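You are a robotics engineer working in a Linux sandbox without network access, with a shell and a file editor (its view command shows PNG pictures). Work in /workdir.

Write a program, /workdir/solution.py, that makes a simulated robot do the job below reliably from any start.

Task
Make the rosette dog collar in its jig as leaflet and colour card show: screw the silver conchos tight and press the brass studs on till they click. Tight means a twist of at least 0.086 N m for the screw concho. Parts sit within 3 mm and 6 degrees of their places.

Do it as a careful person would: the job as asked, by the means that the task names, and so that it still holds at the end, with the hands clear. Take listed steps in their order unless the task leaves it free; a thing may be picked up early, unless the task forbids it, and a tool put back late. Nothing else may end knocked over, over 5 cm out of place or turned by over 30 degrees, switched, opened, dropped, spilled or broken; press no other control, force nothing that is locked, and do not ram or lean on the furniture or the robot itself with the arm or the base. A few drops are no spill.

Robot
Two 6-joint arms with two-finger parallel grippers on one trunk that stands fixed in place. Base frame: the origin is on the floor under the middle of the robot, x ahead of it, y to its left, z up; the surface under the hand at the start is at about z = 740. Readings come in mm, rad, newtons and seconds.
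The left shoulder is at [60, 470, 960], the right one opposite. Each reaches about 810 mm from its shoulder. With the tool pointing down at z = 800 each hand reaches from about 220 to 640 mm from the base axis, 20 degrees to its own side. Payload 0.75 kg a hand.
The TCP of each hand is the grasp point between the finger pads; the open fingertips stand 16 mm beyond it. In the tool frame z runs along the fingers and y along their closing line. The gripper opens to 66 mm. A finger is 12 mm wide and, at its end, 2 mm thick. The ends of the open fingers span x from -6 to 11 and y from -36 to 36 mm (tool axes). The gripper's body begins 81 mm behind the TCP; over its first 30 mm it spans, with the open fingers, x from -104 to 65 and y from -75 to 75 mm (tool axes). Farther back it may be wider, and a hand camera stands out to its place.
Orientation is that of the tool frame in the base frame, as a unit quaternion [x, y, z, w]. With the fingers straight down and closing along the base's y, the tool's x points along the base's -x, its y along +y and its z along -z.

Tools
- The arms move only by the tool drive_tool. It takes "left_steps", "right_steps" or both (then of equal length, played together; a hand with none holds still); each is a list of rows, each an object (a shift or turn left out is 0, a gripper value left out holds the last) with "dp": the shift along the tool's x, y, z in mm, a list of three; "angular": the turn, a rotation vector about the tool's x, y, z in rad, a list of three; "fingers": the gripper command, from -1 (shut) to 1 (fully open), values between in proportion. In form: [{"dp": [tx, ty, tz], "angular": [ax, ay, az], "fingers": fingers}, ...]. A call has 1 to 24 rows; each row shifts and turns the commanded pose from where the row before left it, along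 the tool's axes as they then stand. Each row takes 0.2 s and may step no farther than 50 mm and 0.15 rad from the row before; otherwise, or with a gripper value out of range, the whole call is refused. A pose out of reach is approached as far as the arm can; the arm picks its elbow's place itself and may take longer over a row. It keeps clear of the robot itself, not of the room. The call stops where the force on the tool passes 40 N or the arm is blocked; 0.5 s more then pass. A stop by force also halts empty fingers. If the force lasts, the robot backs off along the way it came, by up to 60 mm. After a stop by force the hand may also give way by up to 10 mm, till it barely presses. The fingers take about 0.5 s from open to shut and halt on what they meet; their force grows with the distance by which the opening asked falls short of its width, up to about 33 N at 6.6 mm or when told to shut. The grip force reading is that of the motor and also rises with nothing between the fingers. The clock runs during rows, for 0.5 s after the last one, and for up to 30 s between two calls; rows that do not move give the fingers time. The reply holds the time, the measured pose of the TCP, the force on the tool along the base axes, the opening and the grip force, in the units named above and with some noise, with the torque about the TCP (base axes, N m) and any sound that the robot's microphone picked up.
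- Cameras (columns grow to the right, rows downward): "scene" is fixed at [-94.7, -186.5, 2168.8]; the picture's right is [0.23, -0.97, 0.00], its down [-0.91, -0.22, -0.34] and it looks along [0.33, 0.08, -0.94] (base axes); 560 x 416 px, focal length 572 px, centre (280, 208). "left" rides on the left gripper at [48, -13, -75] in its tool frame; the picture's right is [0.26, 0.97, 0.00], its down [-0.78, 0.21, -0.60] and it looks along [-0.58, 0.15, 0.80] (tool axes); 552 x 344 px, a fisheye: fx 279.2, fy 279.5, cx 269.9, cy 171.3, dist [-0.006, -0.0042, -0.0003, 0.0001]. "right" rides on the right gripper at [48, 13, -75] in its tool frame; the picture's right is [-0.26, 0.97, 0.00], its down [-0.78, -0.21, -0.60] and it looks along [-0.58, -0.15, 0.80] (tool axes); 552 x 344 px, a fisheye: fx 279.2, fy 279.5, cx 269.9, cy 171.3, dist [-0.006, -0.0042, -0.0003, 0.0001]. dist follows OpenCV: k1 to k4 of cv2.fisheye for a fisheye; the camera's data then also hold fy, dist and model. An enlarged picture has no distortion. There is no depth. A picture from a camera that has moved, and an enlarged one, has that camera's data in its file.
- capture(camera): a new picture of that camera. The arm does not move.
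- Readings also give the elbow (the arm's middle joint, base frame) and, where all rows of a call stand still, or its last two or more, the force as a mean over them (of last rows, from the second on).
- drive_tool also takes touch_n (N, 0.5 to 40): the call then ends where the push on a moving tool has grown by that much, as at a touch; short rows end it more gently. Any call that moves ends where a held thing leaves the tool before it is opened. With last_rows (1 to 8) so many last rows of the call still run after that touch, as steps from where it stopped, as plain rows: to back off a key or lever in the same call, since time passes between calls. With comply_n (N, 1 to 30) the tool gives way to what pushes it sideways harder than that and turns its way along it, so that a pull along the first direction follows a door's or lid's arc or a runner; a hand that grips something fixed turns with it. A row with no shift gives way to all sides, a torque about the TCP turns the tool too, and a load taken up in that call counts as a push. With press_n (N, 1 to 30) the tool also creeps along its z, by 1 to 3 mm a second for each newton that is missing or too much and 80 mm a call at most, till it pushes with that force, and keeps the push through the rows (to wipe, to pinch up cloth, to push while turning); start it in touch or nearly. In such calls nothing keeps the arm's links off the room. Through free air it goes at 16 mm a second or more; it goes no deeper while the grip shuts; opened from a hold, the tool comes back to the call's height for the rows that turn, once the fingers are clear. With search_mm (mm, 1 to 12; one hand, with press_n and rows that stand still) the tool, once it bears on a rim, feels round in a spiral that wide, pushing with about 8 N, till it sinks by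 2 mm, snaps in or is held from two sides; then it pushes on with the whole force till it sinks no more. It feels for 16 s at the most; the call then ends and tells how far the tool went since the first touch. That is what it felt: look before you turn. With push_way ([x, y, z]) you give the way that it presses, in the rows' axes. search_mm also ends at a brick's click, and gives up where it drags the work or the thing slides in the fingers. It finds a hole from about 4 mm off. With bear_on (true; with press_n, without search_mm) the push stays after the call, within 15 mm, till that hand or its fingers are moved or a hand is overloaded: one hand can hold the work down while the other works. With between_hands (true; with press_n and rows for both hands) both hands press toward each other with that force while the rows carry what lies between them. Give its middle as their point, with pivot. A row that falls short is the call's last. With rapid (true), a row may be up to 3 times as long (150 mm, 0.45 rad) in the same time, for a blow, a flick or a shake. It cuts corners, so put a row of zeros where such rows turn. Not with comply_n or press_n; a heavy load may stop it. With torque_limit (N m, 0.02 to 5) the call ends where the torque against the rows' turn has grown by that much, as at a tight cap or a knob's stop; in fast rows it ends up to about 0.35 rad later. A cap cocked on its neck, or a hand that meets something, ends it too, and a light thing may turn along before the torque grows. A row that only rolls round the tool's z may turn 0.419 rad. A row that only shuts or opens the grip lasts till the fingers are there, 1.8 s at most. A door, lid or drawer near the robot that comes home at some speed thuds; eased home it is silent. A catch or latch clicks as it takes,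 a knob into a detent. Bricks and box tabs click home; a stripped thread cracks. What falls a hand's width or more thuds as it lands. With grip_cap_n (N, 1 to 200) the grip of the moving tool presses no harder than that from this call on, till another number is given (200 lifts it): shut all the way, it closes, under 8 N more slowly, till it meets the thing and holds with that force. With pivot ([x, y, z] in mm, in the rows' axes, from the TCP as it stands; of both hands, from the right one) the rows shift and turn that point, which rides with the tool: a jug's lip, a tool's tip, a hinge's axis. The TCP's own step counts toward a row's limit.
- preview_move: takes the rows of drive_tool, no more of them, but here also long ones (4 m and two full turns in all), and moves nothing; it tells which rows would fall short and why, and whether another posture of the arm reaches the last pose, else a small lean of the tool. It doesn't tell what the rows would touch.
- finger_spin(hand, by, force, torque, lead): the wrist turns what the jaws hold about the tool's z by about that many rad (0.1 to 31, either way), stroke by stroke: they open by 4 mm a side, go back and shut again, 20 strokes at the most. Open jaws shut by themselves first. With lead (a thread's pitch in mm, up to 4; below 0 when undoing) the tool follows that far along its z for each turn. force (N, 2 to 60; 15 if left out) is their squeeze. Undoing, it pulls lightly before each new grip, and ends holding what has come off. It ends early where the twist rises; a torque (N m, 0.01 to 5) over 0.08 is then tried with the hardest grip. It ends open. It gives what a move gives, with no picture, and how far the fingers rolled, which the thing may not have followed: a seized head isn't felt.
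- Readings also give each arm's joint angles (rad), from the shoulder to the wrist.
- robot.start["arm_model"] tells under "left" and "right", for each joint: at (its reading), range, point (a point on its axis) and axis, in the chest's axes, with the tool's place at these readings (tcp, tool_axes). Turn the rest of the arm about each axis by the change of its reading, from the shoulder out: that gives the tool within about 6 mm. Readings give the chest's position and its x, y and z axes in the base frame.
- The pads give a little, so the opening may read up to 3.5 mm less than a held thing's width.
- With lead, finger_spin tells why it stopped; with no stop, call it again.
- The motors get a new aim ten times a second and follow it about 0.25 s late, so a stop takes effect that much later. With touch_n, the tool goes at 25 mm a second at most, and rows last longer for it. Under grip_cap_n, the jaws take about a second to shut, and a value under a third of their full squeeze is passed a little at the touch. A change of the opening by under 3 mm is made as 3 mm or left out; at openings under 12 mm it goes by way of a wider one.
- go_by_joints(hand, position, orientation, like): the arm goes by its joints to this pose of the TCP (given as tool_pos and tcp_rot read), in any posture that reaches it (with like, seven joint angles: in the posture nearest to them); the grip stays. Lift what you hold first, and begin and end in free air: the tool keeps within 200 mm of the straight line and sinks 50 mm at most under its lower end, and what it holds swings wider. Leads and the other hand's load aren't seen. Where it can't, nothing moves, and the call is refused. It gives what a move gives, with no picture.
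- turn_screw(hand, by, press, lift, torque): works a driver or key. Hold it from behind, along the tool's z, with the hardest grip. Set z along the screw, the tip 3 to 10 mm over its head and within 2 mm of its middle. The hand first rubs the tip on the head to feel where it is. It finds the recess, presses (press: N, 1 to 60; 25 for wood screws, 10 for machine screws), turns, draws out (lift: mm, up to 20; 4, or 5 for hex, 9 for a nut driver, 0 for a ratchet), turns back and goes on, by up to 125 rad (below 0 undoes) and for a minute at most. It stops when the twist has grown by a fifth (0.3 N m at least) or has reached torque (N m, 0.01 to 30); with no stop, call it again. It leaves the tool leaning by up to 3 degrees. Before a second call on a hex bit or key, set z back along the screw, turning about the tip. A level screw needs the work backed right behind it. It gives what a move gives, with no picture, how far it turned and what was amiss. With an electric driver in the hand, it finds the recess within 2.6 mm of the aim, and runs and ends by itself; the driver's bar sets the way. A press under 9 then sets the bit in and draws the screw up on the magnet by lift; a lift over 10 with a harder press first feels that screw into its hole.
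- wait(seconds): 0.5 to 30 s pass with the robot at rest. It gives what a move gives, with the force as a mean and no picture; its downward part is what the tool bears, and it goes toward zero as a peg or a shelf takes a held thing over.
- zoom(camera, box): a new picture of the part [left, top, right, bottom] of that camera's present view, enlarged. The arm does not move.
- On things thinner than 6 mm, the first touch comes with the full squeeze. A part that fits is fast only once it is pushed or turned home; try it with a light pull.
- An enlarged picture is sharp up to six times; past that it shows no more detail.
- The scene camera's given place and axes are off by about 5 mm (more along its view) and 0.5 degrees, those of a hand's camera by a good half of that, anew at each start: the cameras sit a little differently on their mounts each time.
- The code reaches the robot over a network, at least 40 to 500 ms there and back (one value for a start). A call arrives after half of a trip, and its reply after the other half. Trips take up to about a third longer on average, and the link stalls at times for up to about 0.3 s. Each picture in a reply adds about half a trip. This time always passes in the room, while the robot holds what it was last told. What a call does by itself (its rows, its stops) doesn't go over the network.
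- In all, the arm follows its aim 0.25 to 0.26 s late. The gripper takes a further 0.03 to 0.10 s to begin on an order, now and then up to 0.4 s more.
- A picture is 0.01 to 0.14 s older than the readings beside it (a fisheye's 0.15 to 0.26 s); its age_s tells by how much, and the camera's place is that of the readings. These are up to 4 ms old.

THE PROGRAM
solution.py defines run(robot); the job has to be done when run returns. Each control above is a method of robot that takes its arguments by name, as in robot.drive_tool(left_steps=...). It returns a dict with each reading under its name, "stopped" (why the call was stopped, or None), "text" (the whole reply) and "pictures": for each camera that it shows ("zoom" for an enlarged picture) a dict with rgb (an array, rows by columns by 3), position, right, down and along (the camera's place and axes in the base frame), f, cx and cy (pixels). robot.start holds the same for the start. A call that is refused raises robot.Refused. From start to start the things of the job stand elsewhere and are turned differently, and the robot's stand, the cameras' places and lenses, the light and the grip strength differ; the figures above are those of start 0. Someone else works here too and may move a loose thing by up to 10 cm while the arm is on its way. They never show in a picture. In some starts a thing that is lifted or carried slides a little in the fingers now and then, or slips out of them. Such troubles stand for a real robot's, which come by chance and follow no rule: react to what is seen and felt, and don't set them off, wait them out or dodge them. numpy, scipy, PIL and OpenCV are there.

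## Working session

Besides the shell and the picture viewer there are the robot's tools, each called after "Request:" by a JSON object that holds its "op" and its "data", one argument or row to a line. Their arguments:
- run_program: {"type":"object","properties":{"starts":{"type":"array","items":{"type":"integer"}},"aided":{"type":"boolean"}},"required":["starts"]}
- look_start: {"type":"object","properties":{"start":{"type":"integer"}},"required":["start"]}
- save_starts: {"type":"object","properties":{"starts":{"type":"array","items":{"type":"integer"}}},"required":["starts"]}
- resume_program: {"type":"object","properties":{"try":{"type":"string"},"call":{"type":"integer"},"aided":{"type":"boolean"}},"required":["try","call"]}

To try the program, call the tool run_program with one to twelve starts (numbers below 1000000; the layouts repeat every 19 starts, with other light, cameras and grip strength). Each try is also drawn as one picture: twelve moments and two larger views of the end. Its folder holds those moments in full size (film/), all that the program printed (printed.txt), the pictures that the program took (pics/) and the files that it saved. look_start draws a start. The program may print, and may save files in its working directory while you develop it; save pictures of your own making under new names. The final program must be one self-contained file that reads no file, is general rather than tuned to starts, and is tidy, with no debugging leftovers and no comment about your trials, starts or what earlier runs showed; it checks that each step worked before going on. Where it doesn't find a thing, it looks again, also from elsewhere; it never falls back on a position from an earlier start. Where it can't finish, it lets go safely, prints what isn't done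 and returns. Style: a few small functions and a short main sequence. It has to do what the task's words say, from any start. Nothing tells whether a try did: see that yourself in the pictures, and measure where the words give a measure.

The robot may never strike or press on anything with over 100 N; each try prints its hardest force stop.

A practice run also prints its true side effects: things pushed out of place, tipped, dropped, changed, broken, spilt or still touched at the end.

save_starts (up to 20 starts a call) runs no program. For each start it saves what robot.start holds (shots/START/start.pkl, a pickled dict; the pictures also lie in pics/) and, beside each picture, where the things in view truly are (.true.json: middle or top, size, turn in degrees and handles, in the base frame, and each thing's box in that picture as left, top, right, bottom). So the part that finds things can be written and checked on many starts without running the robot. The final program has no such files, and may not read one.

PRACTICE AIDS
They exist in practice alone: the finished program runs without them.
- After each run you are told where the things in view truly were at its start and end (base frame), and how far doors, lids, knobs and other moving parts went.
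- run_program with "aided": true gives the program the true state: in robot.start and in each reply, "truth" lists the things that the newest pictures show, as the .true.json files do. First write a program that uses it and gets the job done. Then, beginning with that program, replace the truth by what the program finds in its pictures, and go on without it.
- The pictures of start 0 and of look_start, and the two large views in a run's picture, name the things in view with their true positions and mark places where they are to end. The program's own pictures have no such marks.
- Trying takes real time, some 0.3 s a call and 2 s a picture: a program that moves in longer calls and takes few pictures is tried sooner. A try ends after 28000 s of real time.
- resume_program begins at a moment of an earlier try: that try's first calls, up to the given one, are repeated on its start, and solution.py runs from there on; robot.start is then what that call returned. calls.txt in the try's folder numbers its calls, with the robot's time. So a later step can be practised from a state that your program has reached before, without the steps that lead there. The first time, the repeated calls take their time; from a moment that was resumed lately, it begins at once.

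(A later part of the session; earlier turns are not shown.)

```bash
cd /workdir && cat dev/fit0.py && ls dev runs tools
```

```text
import sys; sys.path.insert(0,'/workdir/dev')
from lib0 import *; from kin import *
from scipy.ndimage import map_coordinates, gaussian_filter1d
from scipy.optimize import least_squares
np.set_printoptions(linewidth=200,suppress=True,precision=2)
def chans(c):
    I=cv2.GaussianBlur(c['rgb'].astype(np.float32),(0,0),0.7)+4
    return {'warm':(I[...,0]-I[...,2])/(I[...,0]+I[...,2])*2,'lum':np.log(I.sum(2)),'grn':np.log(I[...,1]),'max':I.max(2),'rgb':I,
            'yel':np.log(I[...,1]/I[...,2])*2}
def moved(c,x,piv):
    R=rv(x[3:]); d=dict(c)
    d['position']=piv+R@(c['position']-piv)+x[:3]
    for k in ('right','down','along'): d[k]=R@c[k]
    return d
POSTS=np.array([152,125,85,42.5,0,-42.5,-85,-125,-152])
def model(g,J,cam):
    zr,zc,hl,hs,rp,wi,wc,wo,y1,y0=g
    E=[]
    def line(a,b,n,out,ch,sg,step=4):
        a=np.array(a,float);b=np.array(b,float);t=(b-a)/np.linalg.norm(b-a)
        for p in np.linspace(a,b,n): E.append((J+p,t,np.array(out,float),ch,sg))
    line([-wo,-260,740],[-wo,240,740],80,[-1,0,0],'warm',-1)
    line([-wi,-220,zr],[-wi,180,zr],80,[1,0,0],'grn',-1)
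    line([wc,-220,zc],[wc,180,zc],80,[1,0,0],'grn',1)
    line([wo,-260,zr],[wo,240,zr],80,[1,0,0],'warm',-1)
    if cam[1]<J[1]+y1: line([-27,y1,zr],[27,y1,zr],10,[0,1,0],'warm',-1)
    else: line([-27,y1,740],[27,y1,740],10,[0,1,0],'warm',-1)
    line([-27,y0,zr],[27,y0,zr],10,[0,-1,0],'warm',-1)
    for i,y in enumerate(POSTS):
        v=J+[0,y,0]-cam; v[2]=0; v/=np.linalg.norm(v); s=np.array([-v[1],v[0],0])
        h=hl if i in (2,4,6) else hs
        for sg in (1,-1): line(np.array([0,y,zc+3])+sg*rp*s,np.array([0,y,zc+min(h-2.5,10)])+sg*rp*s,5,sg*s,'yel',-1)
    return E
def measure(c,ch,E,rng):
    P=np.array([e[0] for e in E]); T=np.array([e[1] for e in E]); O=np.array([e[2] for e in E])
    uv=proj(c,P); t=proj(c,P+T*0.5)-uv; n=np.c_[-t[:,1],t[:,0]]; n/=np.linalg.norm(n,axis=1)[:,None]
    n*=np.sign(((proj(c,P+O*0.5)-uv)*n).sum(1))[:,None]
    s=np.arange(-rng-3,rng+3.01,0.5); H,W=c['rgb'].shape[:2]
    S=uv[:,None]+s[None,:,None]*n[:,None]
    ok=(S[...,0].min(1)>1)&(S[...,0].max(1)<W-2)&(S[...,1].min(1)>1)&(S[...,1].max(1)<H-2)&((P-c['position'])@c['along']>10)
    out=np.zeros(len(E)); 
    for i,e in enumerate(E):
        if not ok[i]: continue
        pr=map_coordinates(ch[e[3]],[S[i,:,1],S[i,:,0]],order=1)*e[4]
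        d=gaussian_filter1d(pr,1.0,order=1)*2
        d2=d[6:-6]*(1-0.4*(s[6:-6]/rng)**2)
        k=np.argmax(d2)+6
        w=map_coordinates(ch['warm'],[S[i,[k-4,k+4],1],S[i,[k-4,k+4],0]],order=1)
        mx=map_coordinates(ch['max'],[S[i,[k-5,k+5],1],S[i,[k-5,k+5],0]],order=1)
        good=d[k]>0.06 and k not in (6,len(s)-7) and w.max()>0.35
        if e[3]=='warm': good&=w[1]<0.0 and mx[1]>40
        if e[3]=='grn': good&=w.min()>0.15
        if e[3]=='yel': good&=w.min()>0.2
        ok[i]=good
        if good: out[i]=s[k]+0.5*0.5*(d[k-1]-d[k+1])/min(-1e-9,d[k-1]-2*d[k]+d[k+1])
    return ok,uv+out[:,None]*n,n
def track(c,piv,g,J,x=None,rngs=(16,10,6,4,3)):
    ch=chans(c); x=np.zeros(6) if x is None else x
    k=max(1,c['f']/279/2)
    for rng in rngs:
        cc=moved(c,x,piv); E=model(g,J,cc['position']); ok,m,n=measure(cc,ch,E,round(rng*k))
        P=np.array([e[0] for e in E])[ok]
        f=lambda x:np.r_[((proj(moved(c,x,piv),P)-m[ok])*n[ok]).sum(1),x[:3]/10,x[3:]/0.1]
        r=least_squares(f,x,loss='cauchy',f_scale=rng*k/5,x_scale=[1,1,1,.01,.01,.01]); x=r.x
    return x,ok,m,n,np.median(abs(r.fun))
def gn(f,z,h,scale,iters=8,nprior=0):
    z=np.array(z,float)
    for _ in range(iters):
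        r=f(z); Jm=np.array([(f(z+np.eye(len(z))[i]*h[i])-r)/h[i] for i in range(len(z))]).T
        w=1/(1+(r/scale)**2)
        if nprior: w[-nprior:]=1
        H=Jm.T@(Jm*w[:,None]); z-=np.linalg.solve(H+1e-9*np.eye(len(z)),Jm.T@(w*r))
    return z,r,np.sqrt(np.diag(np.linalg.inv(H+1e-9*np.eye(len(z)))))
dev:
e1.py
e2.py
e3.py
e4.py
e5.py
fit0.py
kin.py
lib0.py

runs:
002_start3
003_start13
004_start13
005_start13
006_start13
007_start8
008_start8
009_start2
010_start5

tools:
mont.py
```

View /workdir/start0/pics/000_scene.png

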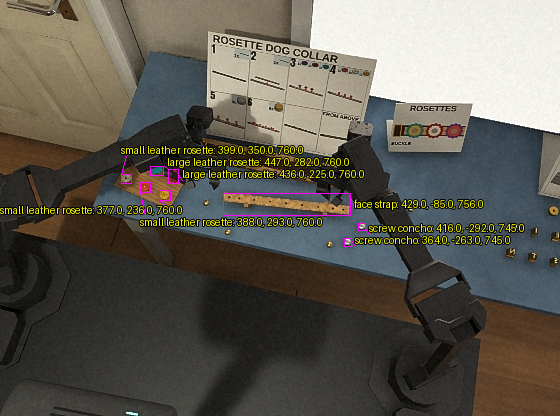

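```bash
cd /workdir && cat dev/e3.py | head -60; python3 - <<'E'
import sys; sys.path.insert(0,'dev')
from lib0 import *; from kin import *
np.set_printoptions(linewidth=200,suppress=True,precision=3)
st=pickle.load(open('shots/8/start.pkl','rb'))
L=pickle.load(open('runs/007_start8/log.pkl','rb'))
print(st['arm_model']['left'])
for n,k,r in L[:4]:
    print(n,{a:b for a,b in r.items() if a not in('pictures','text')})
    if r.get('pictures'): print({a:b for a,b in list(r['pictures'].values())[0].items() if a!='rgb'})
print(L[0][2]['text'])
E
```

```text
def run(robot):
    b=C(robot); h='left'; rad=np.radians
    b.go('right',[300,-300,1000],down())
    def at(p,a,dz=0,**k):
        R=lean(radial(h,p)+rad(dz),rad(a)); b.go(h,p,R,hold=2,**k); b.err(h)
    p=np.array([450,200,900.]); R=lean(radial(h,p),0.3)
    r=b.call('go_by_joints',hand=h,position=p.tolist(),orientation=Rot.from_matrix(R).as_quat().tolist()); print(r['text']); b.cmd[h]=(p,R); b.err(h)
    def look(P,k):
        c=b.cap(h); b.zc(h,*proj(c,P),k)
    at([580,100,815],35); 
    at([585,100,800],35); look([589,101,762],4); b.zc(h,*proj(b.cap(h),[589,58,760]),5)
    at([500,150,860],30)
    at([440,92,800],35); at([440,92,785],35); look([440,92,746],5)
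    at([440,200,860],30)
    at([500,280,810],35);  look([503,266,760],3)
    at([440,200,900],0,fingers=-1,n=6); look(b.pose(h)[0]+[0,0,-10],3)
    at([440,200,900],0,fingers=-0.5,n=6); look(b.pose(h)[0]+[0,0,-10],3); b.show(h)
    at([400,400,950],0,fingers=1)
    h='right'
    at([452,-113,850],35); at([452,-113,785],35); look([452,-113,745],5)
    at([452,-113,900],20)
    at([560,-100,880],35)
    c=b.cap(h)
    b.zc(h,*proj(c,[680,-100,800]),5)
    b.zc(h,*proj(c,[680,20,800]),5)
    save()
{'at': [0.70738, 0.12287, 0.0, 1.46154, 0.00087, 1.56713, 0.70546], 'range': [[-3.05433, 3.05433], [-1.81514, 1.22173], [0.0, 0.0], [0.03491, 3.10669], [-3.05433, 3.05433], [-1.8326, 2.19911], [-3.05433, 3.05433]], 'point': [[60.0, 470.0, -48.0], [60.0, 470.0, 0.0], [60.0, 470.0, 0.0], [132.9, 407.7, 290.4], [284.8, 277.7, 287.7], [360.8, 212.8, 286.4], [360.0, 213.4, 181.6]], 'axis': [[0.0, 0.0, -1.0], [0.6499, 0.76, 0.0], [0.0, 0.0, 0.0], [0.6499, 0.76, 0.0], [-0.76, 0.6498, 0.0136], [0.6499, 0.76, -0.0009], [0.0081, -0.0058, 1.0]], 'slides': [False, False, False, False, False, False, False], 'tcp': [359.3, 213.9, 86.6], 'tool_axes': [[-1.0, 0.0011, 0.0073], [0.0011, 1.0, 0.0057], [-0.0073, 0.0058, -1.0]]}
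drive_tool {'stopped': None, 't': 1.6, 'left_tool_pos': [359.4, 213.9, 1046.8], 'left_tcp_rot': [0.001, 1.0, 0.003, -0.004], 'left_force': [-2.1, 1.2, -1.4], 'left_wrist_torque': [-0.18, -0.1, 0.02], 'left_grip_width': 66.0, 'left_gripper_force': 0.0, 'left_joint angles': [0.707, 0.122, 0.0, 1.461, 0.0, 1.567, 0.705], 'left_elbow': [133.2, 408.1, 1249.8], 'right_tool_pos': [301.3, -296.9, 998.7], 'right_tcp_rot': [0.001, 1.0, -0.002, -0.006], 'right_force': [9.0, 6.3, 2.6], 'right_wrist_torque': [-0.23, 0.21, -0.06], 'right_grip_width': 66.0, 'right_gripper_force': 0.0, 'right_joint angles': [0.62, -0.173, 0.0, 1.97, 0.005, 1.358, 0.62], 'right_elbow': [66.1, -466.3, 1265.9], "right joints allow a turn about the tool's z of": [2.443, -3.665], 'chest position': [-0.1, -0.1, 960.0], 'chest axes': [[1.0, 0.0, 0.0], [0.0, 1.0, 0.0], [0.0, 0.0, 1.0]], 'truth': [{'name': 'face strap', 'centre': [518.0, -7.0, 756.0], 'size': [336.0, 24.0, 4.0], 'yaw': -89.0, 'tilt': 0, 'foot_top_z': [754.0, 758.0]}, {'name': 'large leather rosette', 'centre': [498.0, 324.0, 760.0], 'size': [38.0, 38.0, 4.0], 'yaw': -86.0, 'tilt': 0, 'foot_top_z': [758.0, 762.0]}, {'name': 'large leather rosette', 'centre': [503.0, 266.0, 760.0], 'size': [38.0, 38.0, 4.0], 'yaw': -86.0, 'tilt': 0, 'foot_top_z': [758.0, 762.0]}, {'name': 'large leather rosette', 'centre': [494.0, 382.0, 760.0], 'size': [38.0, 38.0, 4.0], 'yaw': -86.0, 'tilt': 0, 'foot_top_z': [758.0, 762.0]}, {'name': 'small leather rosette', 'centre': [443.0, 262.0, 760.0], 'size': [27.0, 27.0, 4.0], 'yaw': -86.0, 'tilt': 0, 'foot_top_z': [758.0, 762.0]}, {'name': 'small leather rosette', 'centre': [434.0, 377.0, 760.0], 'size': [27.0, 27.0, 4.0], 'yaw': -86.0, 'tilt': 0, 'foot_top_z': [758.0, 762.0]}, {'name': 'small leather rosette', 'centre':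 [438.0, 319.0, 760.0], 'size': [27.0, 27.0, 4.0], 'yaw': -86.0, 'tilt': 0, 'foot_top_z': [758.0, 762.0]}, {'name': 'screw concho', 'centre': [532.0, -299.0, 745.0], 'size': [19.0, 19.0, 11.0], 'yaw': -35.0, 'tilt': 0, 'foot_top_z': [740.0, 751.0]}, {'name': 'screw concho', 'centre': [452.0, -113.0, 745.0], 'size': [19.0, 19.0, 11.0], 'yaw': 28.0, 'tilt': 0, 'foot_top_z': [740.0, 751.0]}, {'name': 'screw concho', 'centre': [412.0, -196.0, 745.0], 'size': [19.0, 19.0, 11.0], 'yaw': 39.0, 'tilt': 0, 'foot_top_z': [740.0, 751.0]}, {'name': 'brass stud', 'centre': [385.0, -58.0, 746.0], 'size': [14.0, 14.0, 12.0], 'yaw': 134.0, 'tilt': 0, 'foot_top_z': [740.0, 752.0]}, {'name': 'brass stud', 'centre': [440.0, 92.0, 746.0], 'size': [14.0, 14.0, 12.0], 'yaw': 132.0, 'tilt': 0, 'foot_top_z': [740.0, 752.0]}, {'name': 'brass stud', 'centre': [670.0, -139.0, 746.0], 'size': [14.0, 14.0, 12.0], 'yaw': 78.0, 'tilt': 0, 'foot_top_z': [740.0, 752.0]}, {'name': 'brass stud', 'centre': [479.0, -274.0, 746.0], 'size': [14.0, 14.0, 12.0], 'yaw': 138.0, 'tilt': 0, 'foot_top_z': [740.0, 752.0]}, {'name': 'brass stud', 'centre': [412.0, 137.0, 746.0], 'size': [14.0, 14.0, 12.0], 'yaw': -52.0, 'tilt': 0, 'foot_top_z': [740.0, 752.0]}, {'name': 'brass stud', 'centre': [468.0, 55.0, 746.0], 'size': [14.0, 14.0, 12.0], 'yaw': -8.0, 'tilt': 0, 'foot_top_z': [740.0, 752.0]}], 'cmd': ('right', array([ 300., -300., 1000.]), array([[-1.,  0.,  0.],
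       [ 0.,  1.,  0.],
       [ 0.,  0., -1.]]))}
drive_tool {'stopped': None, 't': 3.7, 'left_tool_pos': [476.5, 150.9, 902.8], 'left_tcp_rot': [0.317, 0.945, -0.026, 0.081], 'left_force': [-12.1, 8.9, 0.1], 'left_mean force': [-11.4, 8.13, -0.53], 'left_wrist_torque': [0.22, 0.16, -0.01], 'left_grip_width': 66.0, 'left_gripper_force': 0.0, 'left_joint angles': [0.654, 0.534, 0.0, 1.335, -0.003, 1.101, 0.009], 'left_elbow': [222.0, 346.2, 1188.0], 'right_tool_pos': [300.4, -298.3, 997.6], 'right_tcp_rot': [0.001, 1.0, -0.003, -0.007], 'right_force': [7.8, 6.1, 2.5], 'right_mean force': [8.15, 6.93, 2.71], 'right_wrist_torque': [-0.23, 0.19, 0.02], 'right_grip_width': 66.0, 'right_gripper_force': 0.0, 'right_joint angles': [0.616, -0.176, 0.0, 1.977, 0.005, 1.356, 0.618], 'right_elbow': [65.0, -465.9, 1266.0], "left joints allow a turn about the tool's z of": [2.967, -2.967], 'chest position': [-0.1, -0.1, 960.0], 'chest axes': [[1.0, 0.0, 0.0], [0.0, 1.0, 0.0], [0.0, 0.0, 1.0]], 'truth': [{'name': 'face strap', 'centre': [518.0, -7.0, 756.0], 'size': [336.0, 24.0, 4.0], 'yaw': -89.0, 'tilt': 0, 'foot_top_z': [754.0, 758.0]}, {'name': 'large leather rosette', 'centre': [498.0, 324.0, 760.0], 'size': [38.0, 38.0, 4.0], 'yaw': -86.0, 'tilt': 0, 'foot_top_z': [758.0, 762.0]}, {'name': 'large leather rosette', 'centre': [503.0, 266.0, 760.0], 'size': [38.0, 38.0, 4.0], 'yaw': -86.0, 'tilt': 0, 'foot_top_z': [758.0, 762.0]}, {'name': 'large leather rosette', 'centre': [494.0, 382.0, 760.0], 'size': [38.0, 38.0, 4.0], 'yaw': -86.0, 'tilt': 0, 'foot_top_z': [758.0, 762.0]}, {'name': 'small leather rosette', 'centre': [443.0, 262.0, 760.0], 'size': [27.0, 27.0, 4.0], 'yaw': -86.0, 'tilt': 0, 'foot_top_z': [758.0, 762.0]}, {'name': 'small leather rosette', 'centre': [434.0, 377.0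, 760.0], 'size': [27.0, 27.0, 4.0], 'yaw': -86.0, 'tilt': 0, 'foot_top_z': [758.0, 762.0]}, {'name': 'small leather rosette', 'centre': [438.0, 319.0, 760.0], 'size': [27.0, 27.0, 4.0], 'yaw': -86.0, 'tilt': 0, 'foot_top_z': [758.0, 762.0]}, {'name': 'screw concho', 'centre': [532.0, -299.0, 745.0], 'size': [19.0, 19.0, 11.0], 'yaw': -35.0, 'tilt': 0, 'foot_top_z': [740.0, 751.0]}, {'name': 'screw concho', 'centre': [452.0, -113.0, 745.0], 'size': [19.0, 19.0, 11.0], 'yaw': 28.0, 'tilt': 0, 'foot_top_z': [740.0, 751.0]}, {'name': 'screw concho', 'centre': [412.0, -196.0, 745.0], 'size': [19.0, 19.0, 11.0], 'yaw': 39.0, 'tilt': 0, 'foot_top_z': [740.0, 751.0]}, {'name': 'brass stud', 'centre': [385.0, -58.0, 746.0], 'size': [14.0, 14.0, 12.0], 'yaw': 134.0, 'tilt': 0, 'foot_top_z': [740.0, 752.0]}, {'name': 'brass stud', 'centre': [440.0, 92.0, 746.0], 'size': [14.0, 14.0, 12.0], 'yaw': 132.0, 'tilt': 0, 'foot_top_z': [740.0, 752.0]}, {'name': 'brass stud', 'centre': [670.0, -139.0, 746.0], 'size': [14.0, 14.0, 12.0], 'yaw': 78.0, 'tilt': 0, 'foot_top_z': [740.0, 752.0]}, {'name': 'brass stud', 'centre': [479.0, -274.0, 746.0], 'size': [14.0, 14.0, 12.0], 'yaw': 138.0, 'tilt': 0, 'foot_top_z': [740.0, 752.0]}, {'name': 'brass stud', 'centre': [412.0, 137.0, 746.0], 'size': [14.0, 14.0, 12.0], 'yaw': -52.0, 'tilt': 0, 'foot_top_z': [740.0, 752.0]}, {'name': 'brass stud', 'centre': [468.0, 55.0, 746.0], 'size': [14.0, 14.0, 12.0], 'yaw': -8.0, 'tilt': 0, 'foot_top_z': [740.0, 752.0]}], 'cmd': ('left', array([480., 150., 900.]), array([[-0.783,  0.606,  0.138],
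       [ 0.597,  0.795, -0.105],
       [-0.174,  0.   , -0.985]]))}
capture {'stopped': None, 'taken': '', 'truth': [{'name': 'face strap', 'centre': [518.0, -7.0, 756.0], 'size': [336.0, 24.0, 4.0], 'yaw': -89.0, 'tilt': 0, 'foot_top_z': [754.0, 758.0]}, {'name': 'large leather rosette', 'centre': [498.0, 324.0, 760.0], 'size': [38.0, 38.0, 4.0], 'yaw': -86.0, 'tilt': 0, 'foot_top_z': [758.0, 762.0]}, {'name': 'large leather rosette', 'centre': [503.0, 266.0, 760.0], 'size': [38.0, 38.0, 4.0], 'yaw': -86.0, 'tilt': 0, 'foot_top_z': [758.0, 762.0]}, {'name': 'large leather rosette', 'centre': [494.0, 382.0, 760.0], 'size': [38.0, 38.0, 4.0], 'yaw': -86.0, 'tilt': 0, 'foot_top_z': [758.0, 762.0]}, {'name': 'small leather rosette', 'centre': [443.0, 262.0, 760.0], 'size': [27.0, 27.0, 4.0], 'yaw': -86.0, 'tilt': 0, 'foot_top_z': [758.0, 762.0]}, {'name': 'small leather rosette', 'centre': [434.0, 377.0, 760.0], 'size': [27.0, 27.0, 4.0], 'yaw': -86.0, 'tilt': 0, 'foot_top_z': [758.0, 762.0]}, {'name': 'small leather rosette', 'centre': [438.0, 319.0, 760.0], 'size': [27.0, 27.0, 4.0], 'yaw': -86.0, 'tilt': 0, 'foot_top_z': [758.0, 762.0]}, {'name': 'screw concho', 'centre': [532.0, -299.0, 745.0], 'size': [19.0, 19.0, 11.0], 'yaw': -35.0, 'tilt': 0, 'foot_top_z': [740.0, 751.0]}, {'name': 'screw concho', 'centre': [452.0, -113.0, 745.0], 'size': [19.0, 19.0, 11.0], 'yaw': 28.0, 'tilt': 0, 'foot_top_z': [740.0, 751.0]}, {'name': 'screw concho', 'centre': [412.0, -196.0, 745.0], 'size': [19.0, 19.0, 11.0], 'yaw': 39.0, 'tilt': 0, 'foot_top_z': [740.0, 751.0]}, {'name': 'brass stud', 'centre': [385.0, -58.0, 746.0], 'size': [14.0, 14.0, 12.0], 'yaw': 134.0, 'tilt': 0, 'foot_top_z': [740.0, 752.0]}, {'name': 'brass stud', 'centre': [440.0, 92.0, 746.0], 'size': [14.0, 14.0, 12.0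], 'yaw': 132.0, 'tilt': 0, 'foot_top_z': [740.0, 752.0]}, {'name': 'brass stud', 'centre': [670.0, -139.0, 746.0], 'size': [14.0, 14.0, 12.0], 'yaw': 78.0, 'tilt': 0, 'foot_top_z': [740.0, 752.0]}, {'name': 'brass stud', 'centre': [479.0, -274.0, 746.0], 'size': [14.0, 14.0, 12.0], 'yaw': 138.0, 'tilt': 0, 'foot_top_z': [740.0, 752.0]}, {'name': 'brass stud', 'centre': [412.0, 137.0, 746.0], 'size': [14.0, 14.0, 12.0], 'yaw': -52.0, 'tilt': 0, 'foot_top_z': [740.0, 752.0]}, {'name': 'brass stud', 'centre': [468.0, 55.0, 746.0], 'size': [14.0, 14.0, 12.0], 'yaw': -8.0, 'tilt': 0, 'foot_top_z': [740.0, 752.0]}]}
{'position': array([420.4, 176.9, 967.2]), 'right': array([ 0.382,  0.923, -0.041]), 'down': array([ 0.651, -0.237,  0.722]), 'along': array([ 0.656, -0.302, -0.691]), 'f': 279.2, 'cx': 269.9, 'cy': 171.3, 'fy': 279.5, 'dist': array([-0.006, -0.004, -0.   ,  0.   ]), 'model': 'fisheye', 'age_s': 0.238}
drive_tool {'stopped': None, 't': 5.1, 'left_tool_pos': [498.8, 102.8, 862.4], 'left_tcp_rot': [0.335, 0.926, -0.059, 0.163], 'left_force': [-10.3, 8.8, 1.2], 'left_mean force': [-11.04, 9.24, 0.51], 'left_wrist_torque': [0.16, 0.21, 0.03], 'left_grip_width': 66.0, 'left_gripper_force': 0.1, 'left_joint angles': [0.698, 0.639, 0.0, 1.325, -0.002, 0.831, 0.003], 'left_elbow': [234.0, 323.9, 1165.2], 'right_tool_pos': [300.3, -298.5, 997.5], 'right_tcp_rot': [0.001, 1.0, -0.003, -0.007], 'right_force': [7.4, 6.5, 1.3], 'right_mean force': [7.18, 6.41, 2.48], 'right_wrist_torque': [-0.22, 0.16, 0.02], 'right_grip_width': 66.0, 'right_gripper_force': 0.1, 'right_joint angles': [0.616, -0.176, 0.0, 1.977, 0.005, 1.354, 0.616], 'right_elbow': [65.0, -467.0, 1266.0], "left joints allow a turn about the tool's z of": [2.967, -2.967], 'chest position': [-0.1, -0.1, 960.0], 'chest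 axes': [[1.0, 0.0, 0.0], [0.0, 1.0, 0.0], [0.0, 0.0, 1.0]], 'truth': [{'name': 'face strap', 'centre': [518.0, -7.0, 756.0], 'size': [336.0, 24.0, 4.0], 'yaw': -89.0, 'tilt': 0, 'foot_top_z': [754.0, 758.0]}, {'name': 'large leather rosette', 'centre': [498.0, 324.0, 760.0], 'size': [38.0, 38.0, 4.0], 'yaw': -86.0, 'tilt': 0, 'foot_top_z': [758.0, 762.0]}, {'name': 'large leather rosette', 'centre': [503.0, 266.0, 760.0], 'size': [38.0, 38.0, 4.0], 'yaw': -86.0, 'tilt': 0, 'foot_top_z': [758.0, 762.0]}, {'name': 'large leather rosette', 'centre': [494.0, 382.0, 760.0], 'size': [38.0, 38.0, 4.0], 'yaw': -86.0, 'tilt': 0, 'foot_top_z': [758.0, 762.0]}, {'name': 'small leather rosette', 'centre': [443.0, 262.0, 760.0], 'size': [27.0, 27.0, 4.0], 'yaw': -86.0, 'tilt': 0, 'foot_top_z': [758.0, 762.0]}, {'name': 'small leather rosette', 'centre': [434.0, 377.0, 760.0], 'size': [27.0, 27.0, 4.0], 'yaw': -86.0, 'tilt': 0, 'foot_top_z': [758.0, 762.0]}, {'name': 'small leather rosette', 'centre': [438.0, 319.0, 760.0], 'size': [27.0, 27.0, 4.0], 'yaw': -86.0, 'tilt': 0, 'foot_top_z': [758.0, 762.0]}, {'name': 'screw concho', 'centre': [532.0, -299.0, 745.0], 'size': [19.0, 19.0, 11.0], 'yaw': -35.0, 'tilt': 0, 'foot_top_z': [740.0, 751.0]}, {'name': 'screw concho', 'centre': [452.0, -113.0, 745.0], 'size': [19.0, 19.0, 11.0], 'yaw': 28.0, 'tilt': 0, 'foot_top_z': [740.0, 751.0]}, {'name': 'screw concho', 'centre': [412.0, -196.0, 745.0], 'size': [19.0, 19.0, 11.0], 'yaw': 39.0, 'tilt': 0, 'foot_top_z': [740.0, 751.0]}, {'name': 'brass stud', 'centre': [385.0, -58.0, 746.0], 'size': [14.0, 14.0, 12.0], 'yaw': 134.0, 'tilt': 0, 'foot_top_z': [740.0, 752.0]}, {'name': 'brass stud', 'centre': [440.0, 92.0, 746.0], 'size': [14.0, 14.0, 12.0], 'yaw': 132.0, 'tilt': 0, 'foot_top_z': [740.0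, 752.0]}, {'name': 'brass stud', 'centre': [670.0, -139.0, 746.0], 'size': [14.0, 14.0, 12.0], 'yaw': 78.0, 'tilt': 0, 'foot_top_z': [740.0, 752.0]}, {'name': 'brass stud', 'centre': [479.0, -274.0, 746.0], 'size': [14.0, 14.0, 12.0], 'yaw': 138.0, 'tilt': 0, 'foot_top_z': [740.0, 752.0]}, {'name': 'brass stud', 'centre': [412.0, 137.0, 746.0], 'size': [14.0, 14.0, 12.0], 'yaw': -52.0, 'tilt': 0, 'foot_top_z': [740.0, 752.0]}, {'name': 'brass stud', 'centre': [468.0, 55.0, 746.0], 'size': [14.0, 14.0, 12.0], 'yaw': -8.0, 'tilt': 0, 'foot_top_z': [740.0, 752.0]}], 'cmd': ('left', array([500., 100., 860.]), array([[-0.719,  0.644,  0.262],
       [ 0.605,  0.765, -0.22 ],
       [-0.342,  0.   , -0.94 ]]))}
t: 1.6
left_tool_pos: [359.4, 213.9, 1046.8]
left_tcp_rot: [0.001, 1.0, 0.003, -0.004]
left_force: [-2.1, 1.2, -1.4]
left_wrist_torque: [-0.18, -0.1, 0.02]
left_grip_width: 66.0
left_gripper_force: 0.0
left_joint angles: [0.707, 0.122, 0.0, 1.461, 0.0, 1.567, 0.705]
left_elbow: [133.2, 408.1, 1249.8]
right_tool_pos: [301.3, -296.9, 998.7]
right_tcp_rot: [0.001, 1.0, -0.002, -0.006]
right_force: [9.0, 6.3, 2.6]
right_wrist_torque: [-0.23, 0.21, -0.06]
right_grip_width: 66.0
right_gripper_force: 0.0
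right_joint angles: [0.62, -0.173, 0.0, 1.97, 0.005, 1.358, 0.62]
right_elbow: [66.1, -466.3, 1265.9]
right joints allow a turn about the tool's z of: [2.443, -3.665]
chest position: [-0.1, -0.1, 960.0]
chest axes: [[1.0, 0.0, 0.0], [0.0, 1.0, 0.0], [0.0, 0.0, 1.0]]
```

```bash
cd /workdir && python3 - <<'E'
import sys; sys.path.insert(0,'dev')
from lib0 import *; from kin import *
np.set_printoptions(linewidth=200,suppress=True,precision=6)
st=pickle.load(open('shots/8/start.pkl','rb'))
L=pickle.load(open('runs/007_start8/log.pkl','rb'))
c=L[2][2]['pictures']['left']; print(c['position'],c['right'],c['dist'])
np.set_printoptions(precision=2)
K=Kin(st,'left')
qc=K.at.copy(); D=[];T=[];Q=[];WW=[]
for n,k,r in L:
    if n=='drive_tool' and 'cmd' in r and r['cmd'][0]=='left':
        q=np.delete(r['left_joint angles'],2); qc=K.ik(r['cmd'][1],r['cmd'][2],q)
        p,R,J=K.fk(q,True); J=J.copy(); J[:3]/=1000
        F=r.get('left_mean force',r['left_force']); W=np.r_[F,r['left_wrist_torque']]
        D.append((qc-q)*1000); T.append(-J.T@W); Q.append(q); WW.append(W)
D=np.array(D);T=np.array(T);Q=np.array(Q)
for i in range(0,len(D),4): print(i,Q[i],D[i].round(0),T[i])
for j in range(6):
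    A=np.c_[D[:,j]/1000,np.ones(len(D))]; x=np.linalg.lstsq(A,T[:,j],rcond=None)[0]; print(j,x,np.std(A@x-T[:,j]),np.std(T[:,j]))
E
```

```text
[420.4 176.9 967.2] [ 0.3819  0.9233 -0.0414] [-0.006  -0.0042 -0.0003  0.0001]
0 [ 0.65  0.53  1.33 -0.    1.1   0.01] [ -3.  13. -11.   3.  -4. -10.] [-0.26 -1.34 -4.42 -0.01 -3.03  0.02]
4 [ 0.73  1.06  0.8  -0.01  0.63  0.01] [ -0.   0.   8.   5. -14.  -8.] [ 0.07 -1.38 -4.17 -0.02 -3.   -0.01]
8 [ 0.59  0.86  1.12 -0.17  0.98  0.65] [  2. -37.   8.  -4.  -3.   2.] [-0.22  0.5   4.69  0.19  3.61  0.03]
12 [ 0.81  0.7   1.49 -0.    0.55  0.  ] [  0. -34.   8.   3.  -2.  -4.] [ 0.2  -0.96  3.2   0.07  2.01  0.03]
16 [ 0.94  0.81  1.12 -0.01  0.86  0.01] [ -0.   5.  -6.   9.   2. -10.] [ 0.09 -1.11 -4.22  0.06 -2.8   0.03]
20 [0.67 0.92 1.08 0.   0.52 0.  ] [-1.  3.  4. -2. -9. -1.] [-0.2  -0.84 -4.24 -0.1  -2.6  -0.04]
24 [0.67 0.93 1.06 0.   0.53 0.  ] [-1.  4. -2. -2. -7. -1.] [-0.34 -1.11 -4.12 -0.1  -2.48 -0.04]
28 [0.67 0.94 1.04 0.   0.54 0.  ] [ -1.  -4.  16.  -2. -16.  -1.] [-0.21  1.99  2.43 -0.01  1.11  0.  ]
32 [0.67 0.94 1.07 0.   0.52 0.  ] [  0. -19.  20.  -2. -16.  -1.] [-0.36  1.6   3.32 -0.11  1.78 -0.03]
36 [ 0.67  0.94  1.09  0.    0.51 -0.  ] [  0. -33.  22.  -2. -19.   1.] [ 0.06  0.27  3.57 -0.05  2.19 -0.05]
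40 [ 0.67  0.94  1.12  0.    0.49 -0.  ] [  0. -44.  21.  -3. -16.   1.] [ 0.11 -0.84  3.49 -0.05  2.35 -0.05]
44 [ 0.67  0.93  1.14  0.    0.49 -0.  ] [  0. -36.   5.  -2. -11.   1.] [ 0.25 -3.71 -2.87 -0.03 -0.97 -0.06]
48 [ 0.67  0.93  1.11  0.    0.5  -0.  ] [  0. -21.   2.  -2. -10.   1.] [ 0.18 -2.77 -3.46 -0.02 -1.59 -0.03]
52 [ 0.67  0.93  1.09  0.    0.51 -0.  ] [ -3. -14.   8.   3. -13.  -5.] [-0.52 -0.06 -1.27  0.03 -0.83  0.08]
56 [ 0.66  0.93  1.09  0.01  0.51 -0.02] [ -2. -14.   9.   2. -12.  -3.] [-0.58 -0.49 -0.94 -0.03 -0.55  0.03]
60 [ 0.65  0.93  1.09  0.02  0.51 -0.03] [  2. -14.  11.  -3. -12.   4.] [ 0.34 -1.11 -2.3   0.06 -1.24  0.01]
64 [ 0.66  0.93  1.09  0.01  0.51 -0.01] [  3. -14.  10.  -4. -13.   4.] [ 0.47  0.74  0.75 -0.03  0.3  -0.08]
68 [ 0.67  0.93  1.09 -0.    0.51  0.01] [  3. -14.  10.  -2. -13.   1.] [ 0.37 -0.17 -0.14 -0.06 -0.06 -0.09]
72 [ 0.68  0.93  1.09 -0.01  0.51  0.01] [  3. -14.  10.  -4. -12.   5.] [ 0.25 -0.59 -0.69 -0.03 -0.32 -0.05]
76 [ 0.68  0.93  1.09 -0.01  0.51  0.02] [ -1. -14.  10.   1. -12.  -2.] [0.   0.15 0.07 0.01 0.04 0.01]
80 [ 0.67  0.93  1.09 -0.01  0.51  0.01] [ -3. -14.  10.   5. -13.  -6.] [-0.15  0.7   0.8   0.06  0.26  0.06]
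84 [ 0.67  0.93  1.09 -0.    0.52  0.  ] [ -1. -18.  12.   2. -13.  -3.] [-0.53 -1.22 -2.16 -0.07 -1.07  0.01]
88 [ 0.67  0.93  1.09 -0.    0.52  0.  ] [ -1. -23.  11.   2.  -8.  -3.] [-0.54 -1.11 -0.26 -0.01  0.21  0.05]
92 [ 0.67  0.93  1.09 -0.    0.53  0.  ] [ -1. -23.  11.   2. -15.  -3.] [-0.88 -0.49  0.29 -0.03  0.17  0.09]
96 [ 0.67  0.93  1.09 -0.    0.52  0.  ] [ -1. -16.  14.   2. -15.  -3.] [-0.56 -0.14  0.72 -0.03  0.37  0.04]
100 [0.67 0.93 1.09 0.   0.51 0.  ] [ -1.  -8.  14.   0. -16.  -3.] [-0.38  0.53 -0.11 -0.03 -0.35  0.02]
104 [0.67 0.93 1.09 0.   0.5  0.  ] [ -1.  -1.  12.   0. -17.  -3.] [-0.06  0.71 -0.56  0.08 -0.67  0.07]
108 [0.67 0.93 1.09 0.   0.5  0.  ] [  0.  -3.  12.   0. -12.  -3.] [ 0.15  0.74 -0.67  0.04 -0.59  0.02]
112 [0.67 0.93 1.09 0.   0.5  0.  ] [  0. -10.  12.   0.  -8.  -3.] [-0.25  0.49  0.52 -0.01  0.38  0.02]
0 [134.83  -0.07] 0.30847620102544987 0.383026916415778
1 [19.86 -0.13] 1.19070159407325 1.2207418468562423
2 [258.93  -2.78] 1.534863465432247 2.4662628283760455
3 [ 2.98 -0.01] 0.05811266825969882 0.0586855951572765
4 [-102.52   -1.43] 1.4263760096654963 1.5296003121688901
5 [-9.02 -0.01] 0.03567182244635524 0.04595121595841564
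```

```bash
cd /workdir
cat > dev/arm0.py <<'E'
import numpy as np, pickle, cv2
from scipy.spatial.transform import Rotation as Rot
np.set_printoptions(linewidth=200,suppress=True,precision=2)
LOG=[]
def save(name='log.pkl'): pickle.dump(LOG,open(name,'wb'))
def rz(a): c,s=np.cos(a),np.sin(a); return np.array([[c,-s,0],[s,c,0],[0,0,1.]])
def ry(a): c,s=np.cos(a),np.sin(a); return np.array([[c,0,s],[0,1.,0],[-s,0,c]])
def rotvec(R): return Rot.from_matrix(R).as_rotvec()
def turn(w): return Rot.from_rotvec(w).as_matrix()
def over(az,a): return rz(az+np.pi)@ry(np.pi+a)
def under(az,a): return rz(az)@ry(np.pi-a)
class Chain:
    def __init__(s,start,side):
        m=start['arm_model'][side]; pt=np.array(m['point']); sg=np.sign(m['axis'][0][2])
        s.sign=np.array([sg,1,1,sg,1,sg]); s.S=pt[1]+start['chest position']
        at=np.delete(m['at'],2)*s.sign
        s.U=(rz(at[0])@ry(at[1])).T@(pt[3]-pt[1]); s.U[1]=0
        s.Lf=np.linalg.norm(pt[5]-pt[3]); s.Lt=np.linalg.norm(m['tcp']-pt[5])
        s.range=np.delete(m['range'],2,0)
    def fk(s,q,jac=False):
        R1=rz(q[0]); R2=R1@ry(q[1]); R3=R2@ry(q[2]); R4=R3@rz(q[3]); R5=R4@ry(q[4]); R=R5@rz(q[5])
        e=s.S+R2@s.U; w=e+R3[:,2]*s.Lf; p=w+R[:,2]*s.Lt
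        if not jac: return p,R
        A=np.array([R1[:,2],R1[:,1],R1[:,1],R3[:,2],R4[:,1],R[:,2]]); P=np.array([s.S,s.S,e,w,w,w])
        return p,R,np.vstack([np.cross(A,p-P).T,A.T])
    def ik(s,p,R):
        w=p-R[:,2]*s.Lt-s.S; d=np.linalg.norm(w); Lu=np.linalg.norm(s.U); b=np.arctan2(s.U[0],s.U[2])
        c=(d*d-Lu*Lu-s.Lf**2)/(2*Lu*s.Lf)
        if abs(c)>1: return None
        bend=np.arccos(c); q1=np.arctan2(w[1],w[0])
        q2=np.arctan2(np.hypot(w[0],w[1]),w[2])-np.arctan2(s.Lf*np.sin(bend),Lu+s.Lf*c)-b
        W=(rz(q1)@ry(q2+bend+b)).T@R
        return np.array([q1,q2,bend+b,np.arctan2(W[1,2],W[0,2]),np.arccos(np.clip(W[2,2],-1,1)),np.arctan2(W[2,1],-W[2,0])])
class Arm0(Chain):
    def __init__(s,robot,side):
        super().__init__(robot.start,side); s.r=robot; s.side=side; s.read(robot.start); s.aim=s.q.copy()
    def read(s,r):
        s.last=r; h=s.side
        q=np.delete(r[h+'_joint angles'],2)*s.sign
        p,R,J=s.fk(q,True); W=np.r_[[1/0.15]*3,[1/0.001]*3]
        e=np.r_[r[h+'_tool_pos']-p,rotvec(Rot.from_quat(r[h+'_tcp_rot']).as_matrix()@R.T)]
        s.qraw=q
        s.q=q+np.linalg.lstsq(np.vstack([J*W[:,None],np.eye(6)/0.0003]),np.r_[e*W,np.zeros(6)],rcond=None)[0]
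    def rows(s,aims,fingers=None):
        rows=[]; p,R=s.fk(s.aim)
        for a in aims:
            p1,R1=s.fk(a); row={'dp':(R.T@(p1-p)).tolist(),'angular':rotvec(R.T@R1).tolist()}
            if fingers is not None: row['fingers']=fingers
            rows.append(row); p,R=p1,R1
        return rows
    def play(s,aims,fingers=None,**k):
        for i in range(0,len(aims),24):
            part=aims[i:i+24]
            r=s.r.drive_tool(**{s.side+'_steps':s.rows(part,fingers)},**k); s.read(r); s.aim=np.array(part[-1])
            LOG.append(('drive',s.side,np.array(part),s.q,{a:b for a,b in r.items() if a not in('truth','text')}))
            if r['stopped'] or 'reach' in r['text']: print('STOP',r['stopped'],[l for l in r['text'].split('\n') if 'reach' in l]); break
        return r
    def line(s,a,b,mm=40,rad=0.12):
        n=1
        while True:
            Q=np.linspace(a,b,n+1); P=[s.fk(q) for q in Q]
            if all(np.linalg.norm(u[0]-v[0])<mm and np.linalg.norm(rotvec(u[1].T@v[1]))<rad for u,v in zip(P,P[1:])) and abs(a-b).max()/n<rad*1.5: return list(Q[1:])
            n+=1
    def goto(s,q,hold=1,fingers=None,**k): return s.play(s.line(s.aim,q,**k)+[q]*hold,fingers)
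E
cat > dev/e6.py <<'E'
def run(robot):
    rng=np.random.default_rng(1)
    for side in ('left','right'):
        a=Arm0(robot,side); sg=1 if side=='left' else -1
        print(side,a.S,a.U,a.Lf,a.Lt,a.sign,a.fk(a.q)[0],robot.start[side+'_tool_pos'])
        n=0
        while n<14:
            r=rng.uniform(330,660); az=-sg*rng.uniform(-0.1,0.6)
            p=a.S+[r*np.cos(az),r*np.sin(az),0]; p[2]=rng.uniform(880,910)
            if p[0]>480 and abs(p[1])<330: continue
            R=over(az+sg*rng.uniform(0.25,0.9),np.radians(rng.uniform(25,38)))
            q=a.ik(p,R)
            if q is None or q[2]<0.55 or q[4]<0.3 or abs(q[5])>2.9 or abs(q[3])>2.5: continue
            n+=1
            a.goto(q)
            for k in range(3):
                d=rng.choice([-1,1],6)*np.array([0.02,0.07,0.05,0.03,0.04,0.03])
                d[2]=-np.sign(d[1])*0.05 if k else d[2]
                a.goto(q-d*0.6); a.goto(q+d*0.4,mm=(4,12,40)[k])
        a.goto(a.ik(np.array([300,sg*450,1000.]),under(0,0)))
    save()
E
cat dev/arm0.py dev/e6.py > solution.py; python3 - <<'E'
import sys; sys.path.insert(0,'dev')
from arm0 import *
st=pickle.load(open('shots/8/start.pkl','rb'))
for h in('left','right'):
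    c=Chain(st,h); q=np.delete(st[h+'_joint angles'],2)*c.sign; p,R=c.fk(q); print(c.S,c.U,c.Lf,c.Lt,p,st[h+'_tool_pos'],Rot.from_matrix(R).as_quat(),st[h+'_tcp_rot'],c.ik(p,R)-q)
R=over(0,0.6); print(R)
c=Chain(st,'left')
for psi in(-60,-30,-15,-8,0,8,15,30,60):
  for r in (400,550,690):
    print(psi,r,c.ik(c.S+[r,0,-195],over(np.radians(psi),np.radians(35))),end='  ')
  print()
E
```

```text
[ 59.9 469.9 960. ] [ 59.58   0.   299.96] 299.900683560408 199.80865847104823 [ 359.08  213.78 1047.02] [359.4, 213.9, 1046.7] [ 0.  1.  0. -0.] [0.001, 1.0, 0.003, -0.004] [-0.  0. -0. -0. -0. -0.]
[  59.9 -470.1  960. ] [ 59.61   0.   300.  ] 299.89459815075026 199.8128624488424 [ 332.63 -120.06 1032.13] [332.5, -119.7, 1032.3] [-0.  1. -0. -0.] [0.0, 1.0, -0.003, -0.004] [ 0.  0.  0.  0. -0.  0.]
[[ 0.83 -0.    0.56]
 [-0.   -1.   -0.  ]
 [ 0.56  0.   -0.83]]
-60 400 [ 0.28  0.54  2.07 -1.08  0.68 -0.89]  -60 550 [ 0.2   0.85  1.37 -0.79  0.87 -1.38]  -60 690 None  
-30 400 [ 0.19  0.46  2.27 -1.75  0.39 -0.76]  -30 550 [ 0.13  0.73  1.64 -0.96  0.44 -1.68]  -30 690 [ 0.1   1.24  0.58 -0.46  0.86 -2.3 ]  
-15 400 [ 0.1   0.43  2.33 -2.33  0.29 -0.49]  -15 550 [ 0.07  0.7   1.7  -0.9   0.24 -1.99]  -15 690 [ 0.05  1.14  0.77 -0.29  0.66 -2.65]  
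-8 400 [ 0.06  0.43  2.34 -2.69  0.26 -0.28]  -8 550 [ 0.04  0.69  1.72 -0.69  0.16 -2.32]  -8 690 [ 0.03  1.13  0.81 -0.17  0.61 -2.87]  
0 400 [ 0.    0.43  2.35 -3.14  0.24 -0.  ]  0 550 [ 0.    0.69  1.73 -0.    0.11 -3.14]  0 690 [ 0.    1.12  0.82 -0.    0.59 -3.14]  
8 400 [-0.06  0.43  2.34  2.69  0.26  0.28]  8 550 [-0.04  0.69  1.72  0.69  0.16  2.32]  8 690 [-0.03  1.13  0.81  0.17  0.61  2.87]  
15 400 [-0.1   0.43  2.33  2.33  0.29  0.49]  15 550 [-0.07  0.7   1.7   0.9   0.24  1.99]  15 690 [-0.05  1.14  0.77  0.29  0.66  2.65]  
30 400 [-0.19  0.46  2.27  1.75  0.39  0.76]  30 550 [-0.13  0.73  1.64  0.96  0.44  1.68]  30 690 [-0.1   1.24  0.58  0.46  0.86  2.3 ]  
60 400 [-0.28  0.54  2.07  1.08  0.68  0.89]  60 550 [-0.2   0.85  1.37  0.79  0.87  1.38]  60 690 None  
```

Request:
{"op": "run_program", "data": {
  "starts": [8,1,20]
}}

```text
start 8: the program ran to its end; ended at 295 s after 200 calls; force stops 0; side effects: none; picture: runs/011_start8/film.png
truly, at the start (base frame, mm): face strap middle [518.0, -7.0, 756.0], turned -89.0 degrees; large leather rosette middle [498.0, 324.0, 760.0], turned -86.0 degrees; large leather rosette middle [503.0, 266.0, 760.0], turned -86.0 degrees; large leather rosette middle [494.0, 382.0, 760.0], turned -86.0 degrees; small leather rosette middle [443.0, 262.0, 760.0], turned -86.0 degrees; small leather rosette middle [434.0, 377.0, 760.0], turned -86.0 degrees; small leather rosette middle [438.0, 319.0, 760.0], turned -86.0 degrees; screw concho middle [532.0, -299.0, 745.0], turned -35.0 degrees; screw concho middle [452.0, -113.0, 745.0], turned 28.0 degrees; screw concho middle [412.0, -196.0, 745.0], turned 39.0 degrees; brass stud middle [385.0, -58.0, 746.0], turned 134.0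 degrees; brass stud middle [440.0, 92.0, 746.0], turned 132.0 degrees; brass stud middle [670.0, -139.0, 746.0], turned 78.0 degrees; brass stud middle [479.0, -274.0, 746.0], turned 138.0 degrees; brass stud middle [412.0, 137.0, 746.0], turned -52.0 degrees; brass stud middle [468.0, 55.0, 746.0], turned -8.0 degrees
truly, at the end (base frame, mm): face strap middle [518.0, -7.0, 756.0], turned -89.0 degrees; large leather rosette middle [498.0, 324.0, 760.0], turned -86.0 degrees; large leather rosette middle [503.0, 266.0, 760.0], turned -86.0 degrees; large leather rosette middle [494.0, 382.0, 760.0], turned -86.0 degrees; small leather rosette middle [443.0, 262.0, 760.0], turned -86.0 degrees; small leather rosette middle [434.0, 377.0, 760.0], turned -86.0 degrees; small leather rosette middle [438.0, 319.0, 760.0], turned -86.0 degrees; screw concho middle [532.0, -299.0, 745.0], turned -35.0 degrees; screw concho middle [452.0, -113.0, 745.0], turned 28.0 degrees; screw concho middle [412.0, -196.0, 745.0], turned 39.0 degrees; brass stud middle [385.0, -58.0, 746.0], turned 134.0 degrees; brass stud middle [440.0, 92.0, 746.0], turned 132.0 degrees; brass stud middle [670.0, -139.0, 746.0], turned 78.0 degrees; brass stud middle [479.0, -274.0, 746.0], turned 138.0 degrees; brass stud middle [412.0, 137.0, 746.0], turned -52.0 degrees; brass stud middle [468.0, 55.0, 746.0], turned -8.0 degrees
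left [ 59.9 469.9 960. ] [ 59.58   0.   299.96] 299.900683560408 199.80865847104823 [-1.  1.  1. -1.  1. -1.] [ 359.18  213.88 1046.84] [359.4, 213.9, 1046.7]
right [  59.9 -470.1  960. ] [ 59.61   0.   300.  ] 299.89459815075026 199.8128624488424 [1. 1. 1. 1. 1. 1.] [ 332.56 -119.9  1032.26] [332.5, -119.7, 1032.3]

start 1: the program ran to its end; ended at 299 s after 201 calls; force stops 0; side effects: none; picture: runs/011_start1/film.png
truly, at the start (base frame, mm): face strap middle [342.0, 31.0, 756.0], turned -88.0 degrees; large leather rosette middle [342.0, 311.0, 760.0], turned -103.0 degrees; large leather rosette middle [329.0, 255.0, 760.0], turned -103.0 degrees; large leather rosette middle [356.0, 368.0, 760.0], turned -103.0 degrees; small leather rosette middle [271.0, 269.0, 760.0], turned -103.0 degrees; small leather rosette middle [297.0, 382.0, 760.0], turned -103.0 degrees; small leather rosette middle [284.0, 325.0, 760.0], turned -103.0 degrees; screw concho middle [317.0, -243.0, 745.0], turned 10.0 degrees; screw concho middle [411.0, -391.0, 745.0], turned -170.0 degrees; screw concho middle [280.0, -202.0, 745.0], turned 30.0 degrees; brass stud middle [468.0, 367.0, 746.0], turned -83.0 degrees; brass stud middle [391.0, -47.0, 746.0], turned -108.0 degrees; brass stud middle [261.0, -14.0, 746.0], turned 43.0 degrees; brass stud middle [359.0, -166.0, 746.0], turned -148.0 degrees; brass stud middle [240.0, 151.0, 746.0], turned -132.0 degrees; brass stud middle [284.0, 151.0, 746.0], turned -114.0 degrees
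truly, at the end (base frame, mm): face strap middle [342.0, 31.0, 756.0], turned -88.0 degrees; large leather rosette middle [342.0, 311.0, 760.0], turned -103.0 degrees; large leather rosette middle [329.0, 255.0, 760.0], turned -103.0 degrees; large leather rosette middle [356.0, 368.0, 760.0], turned -103.0 degrees; small leather rosette middle [271.0, 269.0, 760.0], turned -103.0 degrees; small leather rosette middle [297.0, 382.0, 760.0], turned -103.0 degrees; small leather rosette middle [284.0, 325.0, 760.0], turned -103.0 degrees; screw concho middle [317.0, -243.0, 745.0], turned 10.0 degrees; screw concho middle [299.0, -370.0, 745.0], turned -57.0 degrees; screw concho middle [280.0, -202.0, 745.0], turned 30.0 degrees; brass stud middle [468.0, 367.0, 746.0], turned -83.0 degrees; brass stud middle [391.0, -47.0, 746.0], turned -108.0 degrees; brass stud middle [261.0, -14.0, 746.0], turned 43.0 degrees; brass stud middle [359.0, -166.0, 746.0], turned -148.0 degrees; brass stud middle [240.0, 151.0, 746.0], turned -132.0 degrees; brass stud middle [284.0, 151.0, 746.0], turned -114.0 degrees
left [ 60.2 470.  960.1] [ 59.5    0.   300.03] 299.990566518349 199.7132694639993 [-1.  1.  1. -1.  1. -1.] [414.91 424.36 986.3 ] [414.8, 424.4, 986.1]
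right [  60.2 -470.   960.1] [ 59.54   0.   300.06] 299.9784825616664 199.81634067312916 [1. 1. 1. 1. 1. 1.] [ 288.22  -35.58 1045.19] [288.1, -35.3, 1044.9]

start 20: the program ran to its end; ended at 304 s after 200 calls; force stops 0; side effects: none; picture: runs/011_start20/film.png
truly, at the start (base frame, mm): face strap middle [342.0, 31.0, 756.0], turned -88.0 degrees; large leather rosette middle [342.0, 311.0, 760.0], turned -103.0 degrees; large leather rosette middle [329.0, 255.0, 760.0], turned -103.0 degrees; large leather rosette middle [356.0, 368.0, 760.0], turned -103.0 degrees; small leather rosette middle [271.0, 269.0, 760.0], turned -103.0 degrees; small leather rosette middle [297.0, 382.0, 760.0], turned -103.0 degrees; small leather rosette middle [284.0, 325.0, 760.0], turned -103.0 degrees; screw concho middle [317.0, -243.0, 745.0], turned 10.0 degrees; screw concho middle [411.0, -391.0, 745.0], turned -170.0 degrees; screw concho middle [280.0, -202.0, 745.0], turned 30.0 degrees; brass stud middle [468.0, 367.0, 746.0], turned -83.0 degrees; brass stud middle [391.0, -47.0, 746.0], turned -108.0 degrees; brass stud middle [261.0, -14.0, 746.0], turned 43.0 degrees; brass stud middle [359.0, -166.0, 746.0], turned -148.0 degrees; brass stud middle [240.0, 151.0, 746.0], turned -132.0 degrees; brass stud middle [284.0, 151.0, 746.0], turned -114.0 degrees
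truly, at the end (base frame, mm): face strap middle [342.0, 31.0, 756.0], turned -88.0 degrees; large leather rosette middle [342.0, 311.0, 760.0], turned -103.0 degrees; large leather rosette middle [329.0, 255.0, 760.0], turned -103.0 degrees; large leather rosette middle [356.0, 368.0, 760.0], turned -103.0 degrees; small leather rosette middle [271.0, 269.0, 760.0], turned -103.0 degrees; small leather rosette middle [297.0, 382.0, 760.0], turned -103.0 degrees; small leather rosette middle [284.0, 325.0, 760.0], turned -103.0 degrees; screw concho middle [317.0, -243.0, 745.0], turned 10.0 degrees; screw concho middle [301.0, -377.0, 745.0], turned -117.0 degrees; screw concho middle [280.0, -202.0, 745.0], turned 30.0 degrees; brass stud middle [468.0, 367.0, 746.0], turned -83.0 degrees; brass stud middle [391.0, -47.0, 746.0], turned -108.0 degrees; brass stud middle [261.0, -14.0, 746.0], turned 43.0 degrees; brass stud middle [359.0, -166.0, 746.0], turned -148.0 degrees; brass stud middle [240.0, 151.0, 746.0], turned -132.0 degrees; brass stud middle [284.0, 151.0, 746.0], turned -114.0 degrees
left [ 60.1 469.9 960.1] [ 59.57   0.   300.01] 300.0252822680115 199.81251212073784 [-1.  1.  1. -1.  1. -1.] [ 391.81  391.32 1003.57] [392.0, 391.5, 1003.6]
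right [  60.1 -470.1  960.1] [ 59.58   0.   300.01] 299.9936332657745 199.72415978043318 [1. 1. 1. 1. 1. 1.] [350.82 -40.67 957.32] [350.9, -40.8, 957.3]
```

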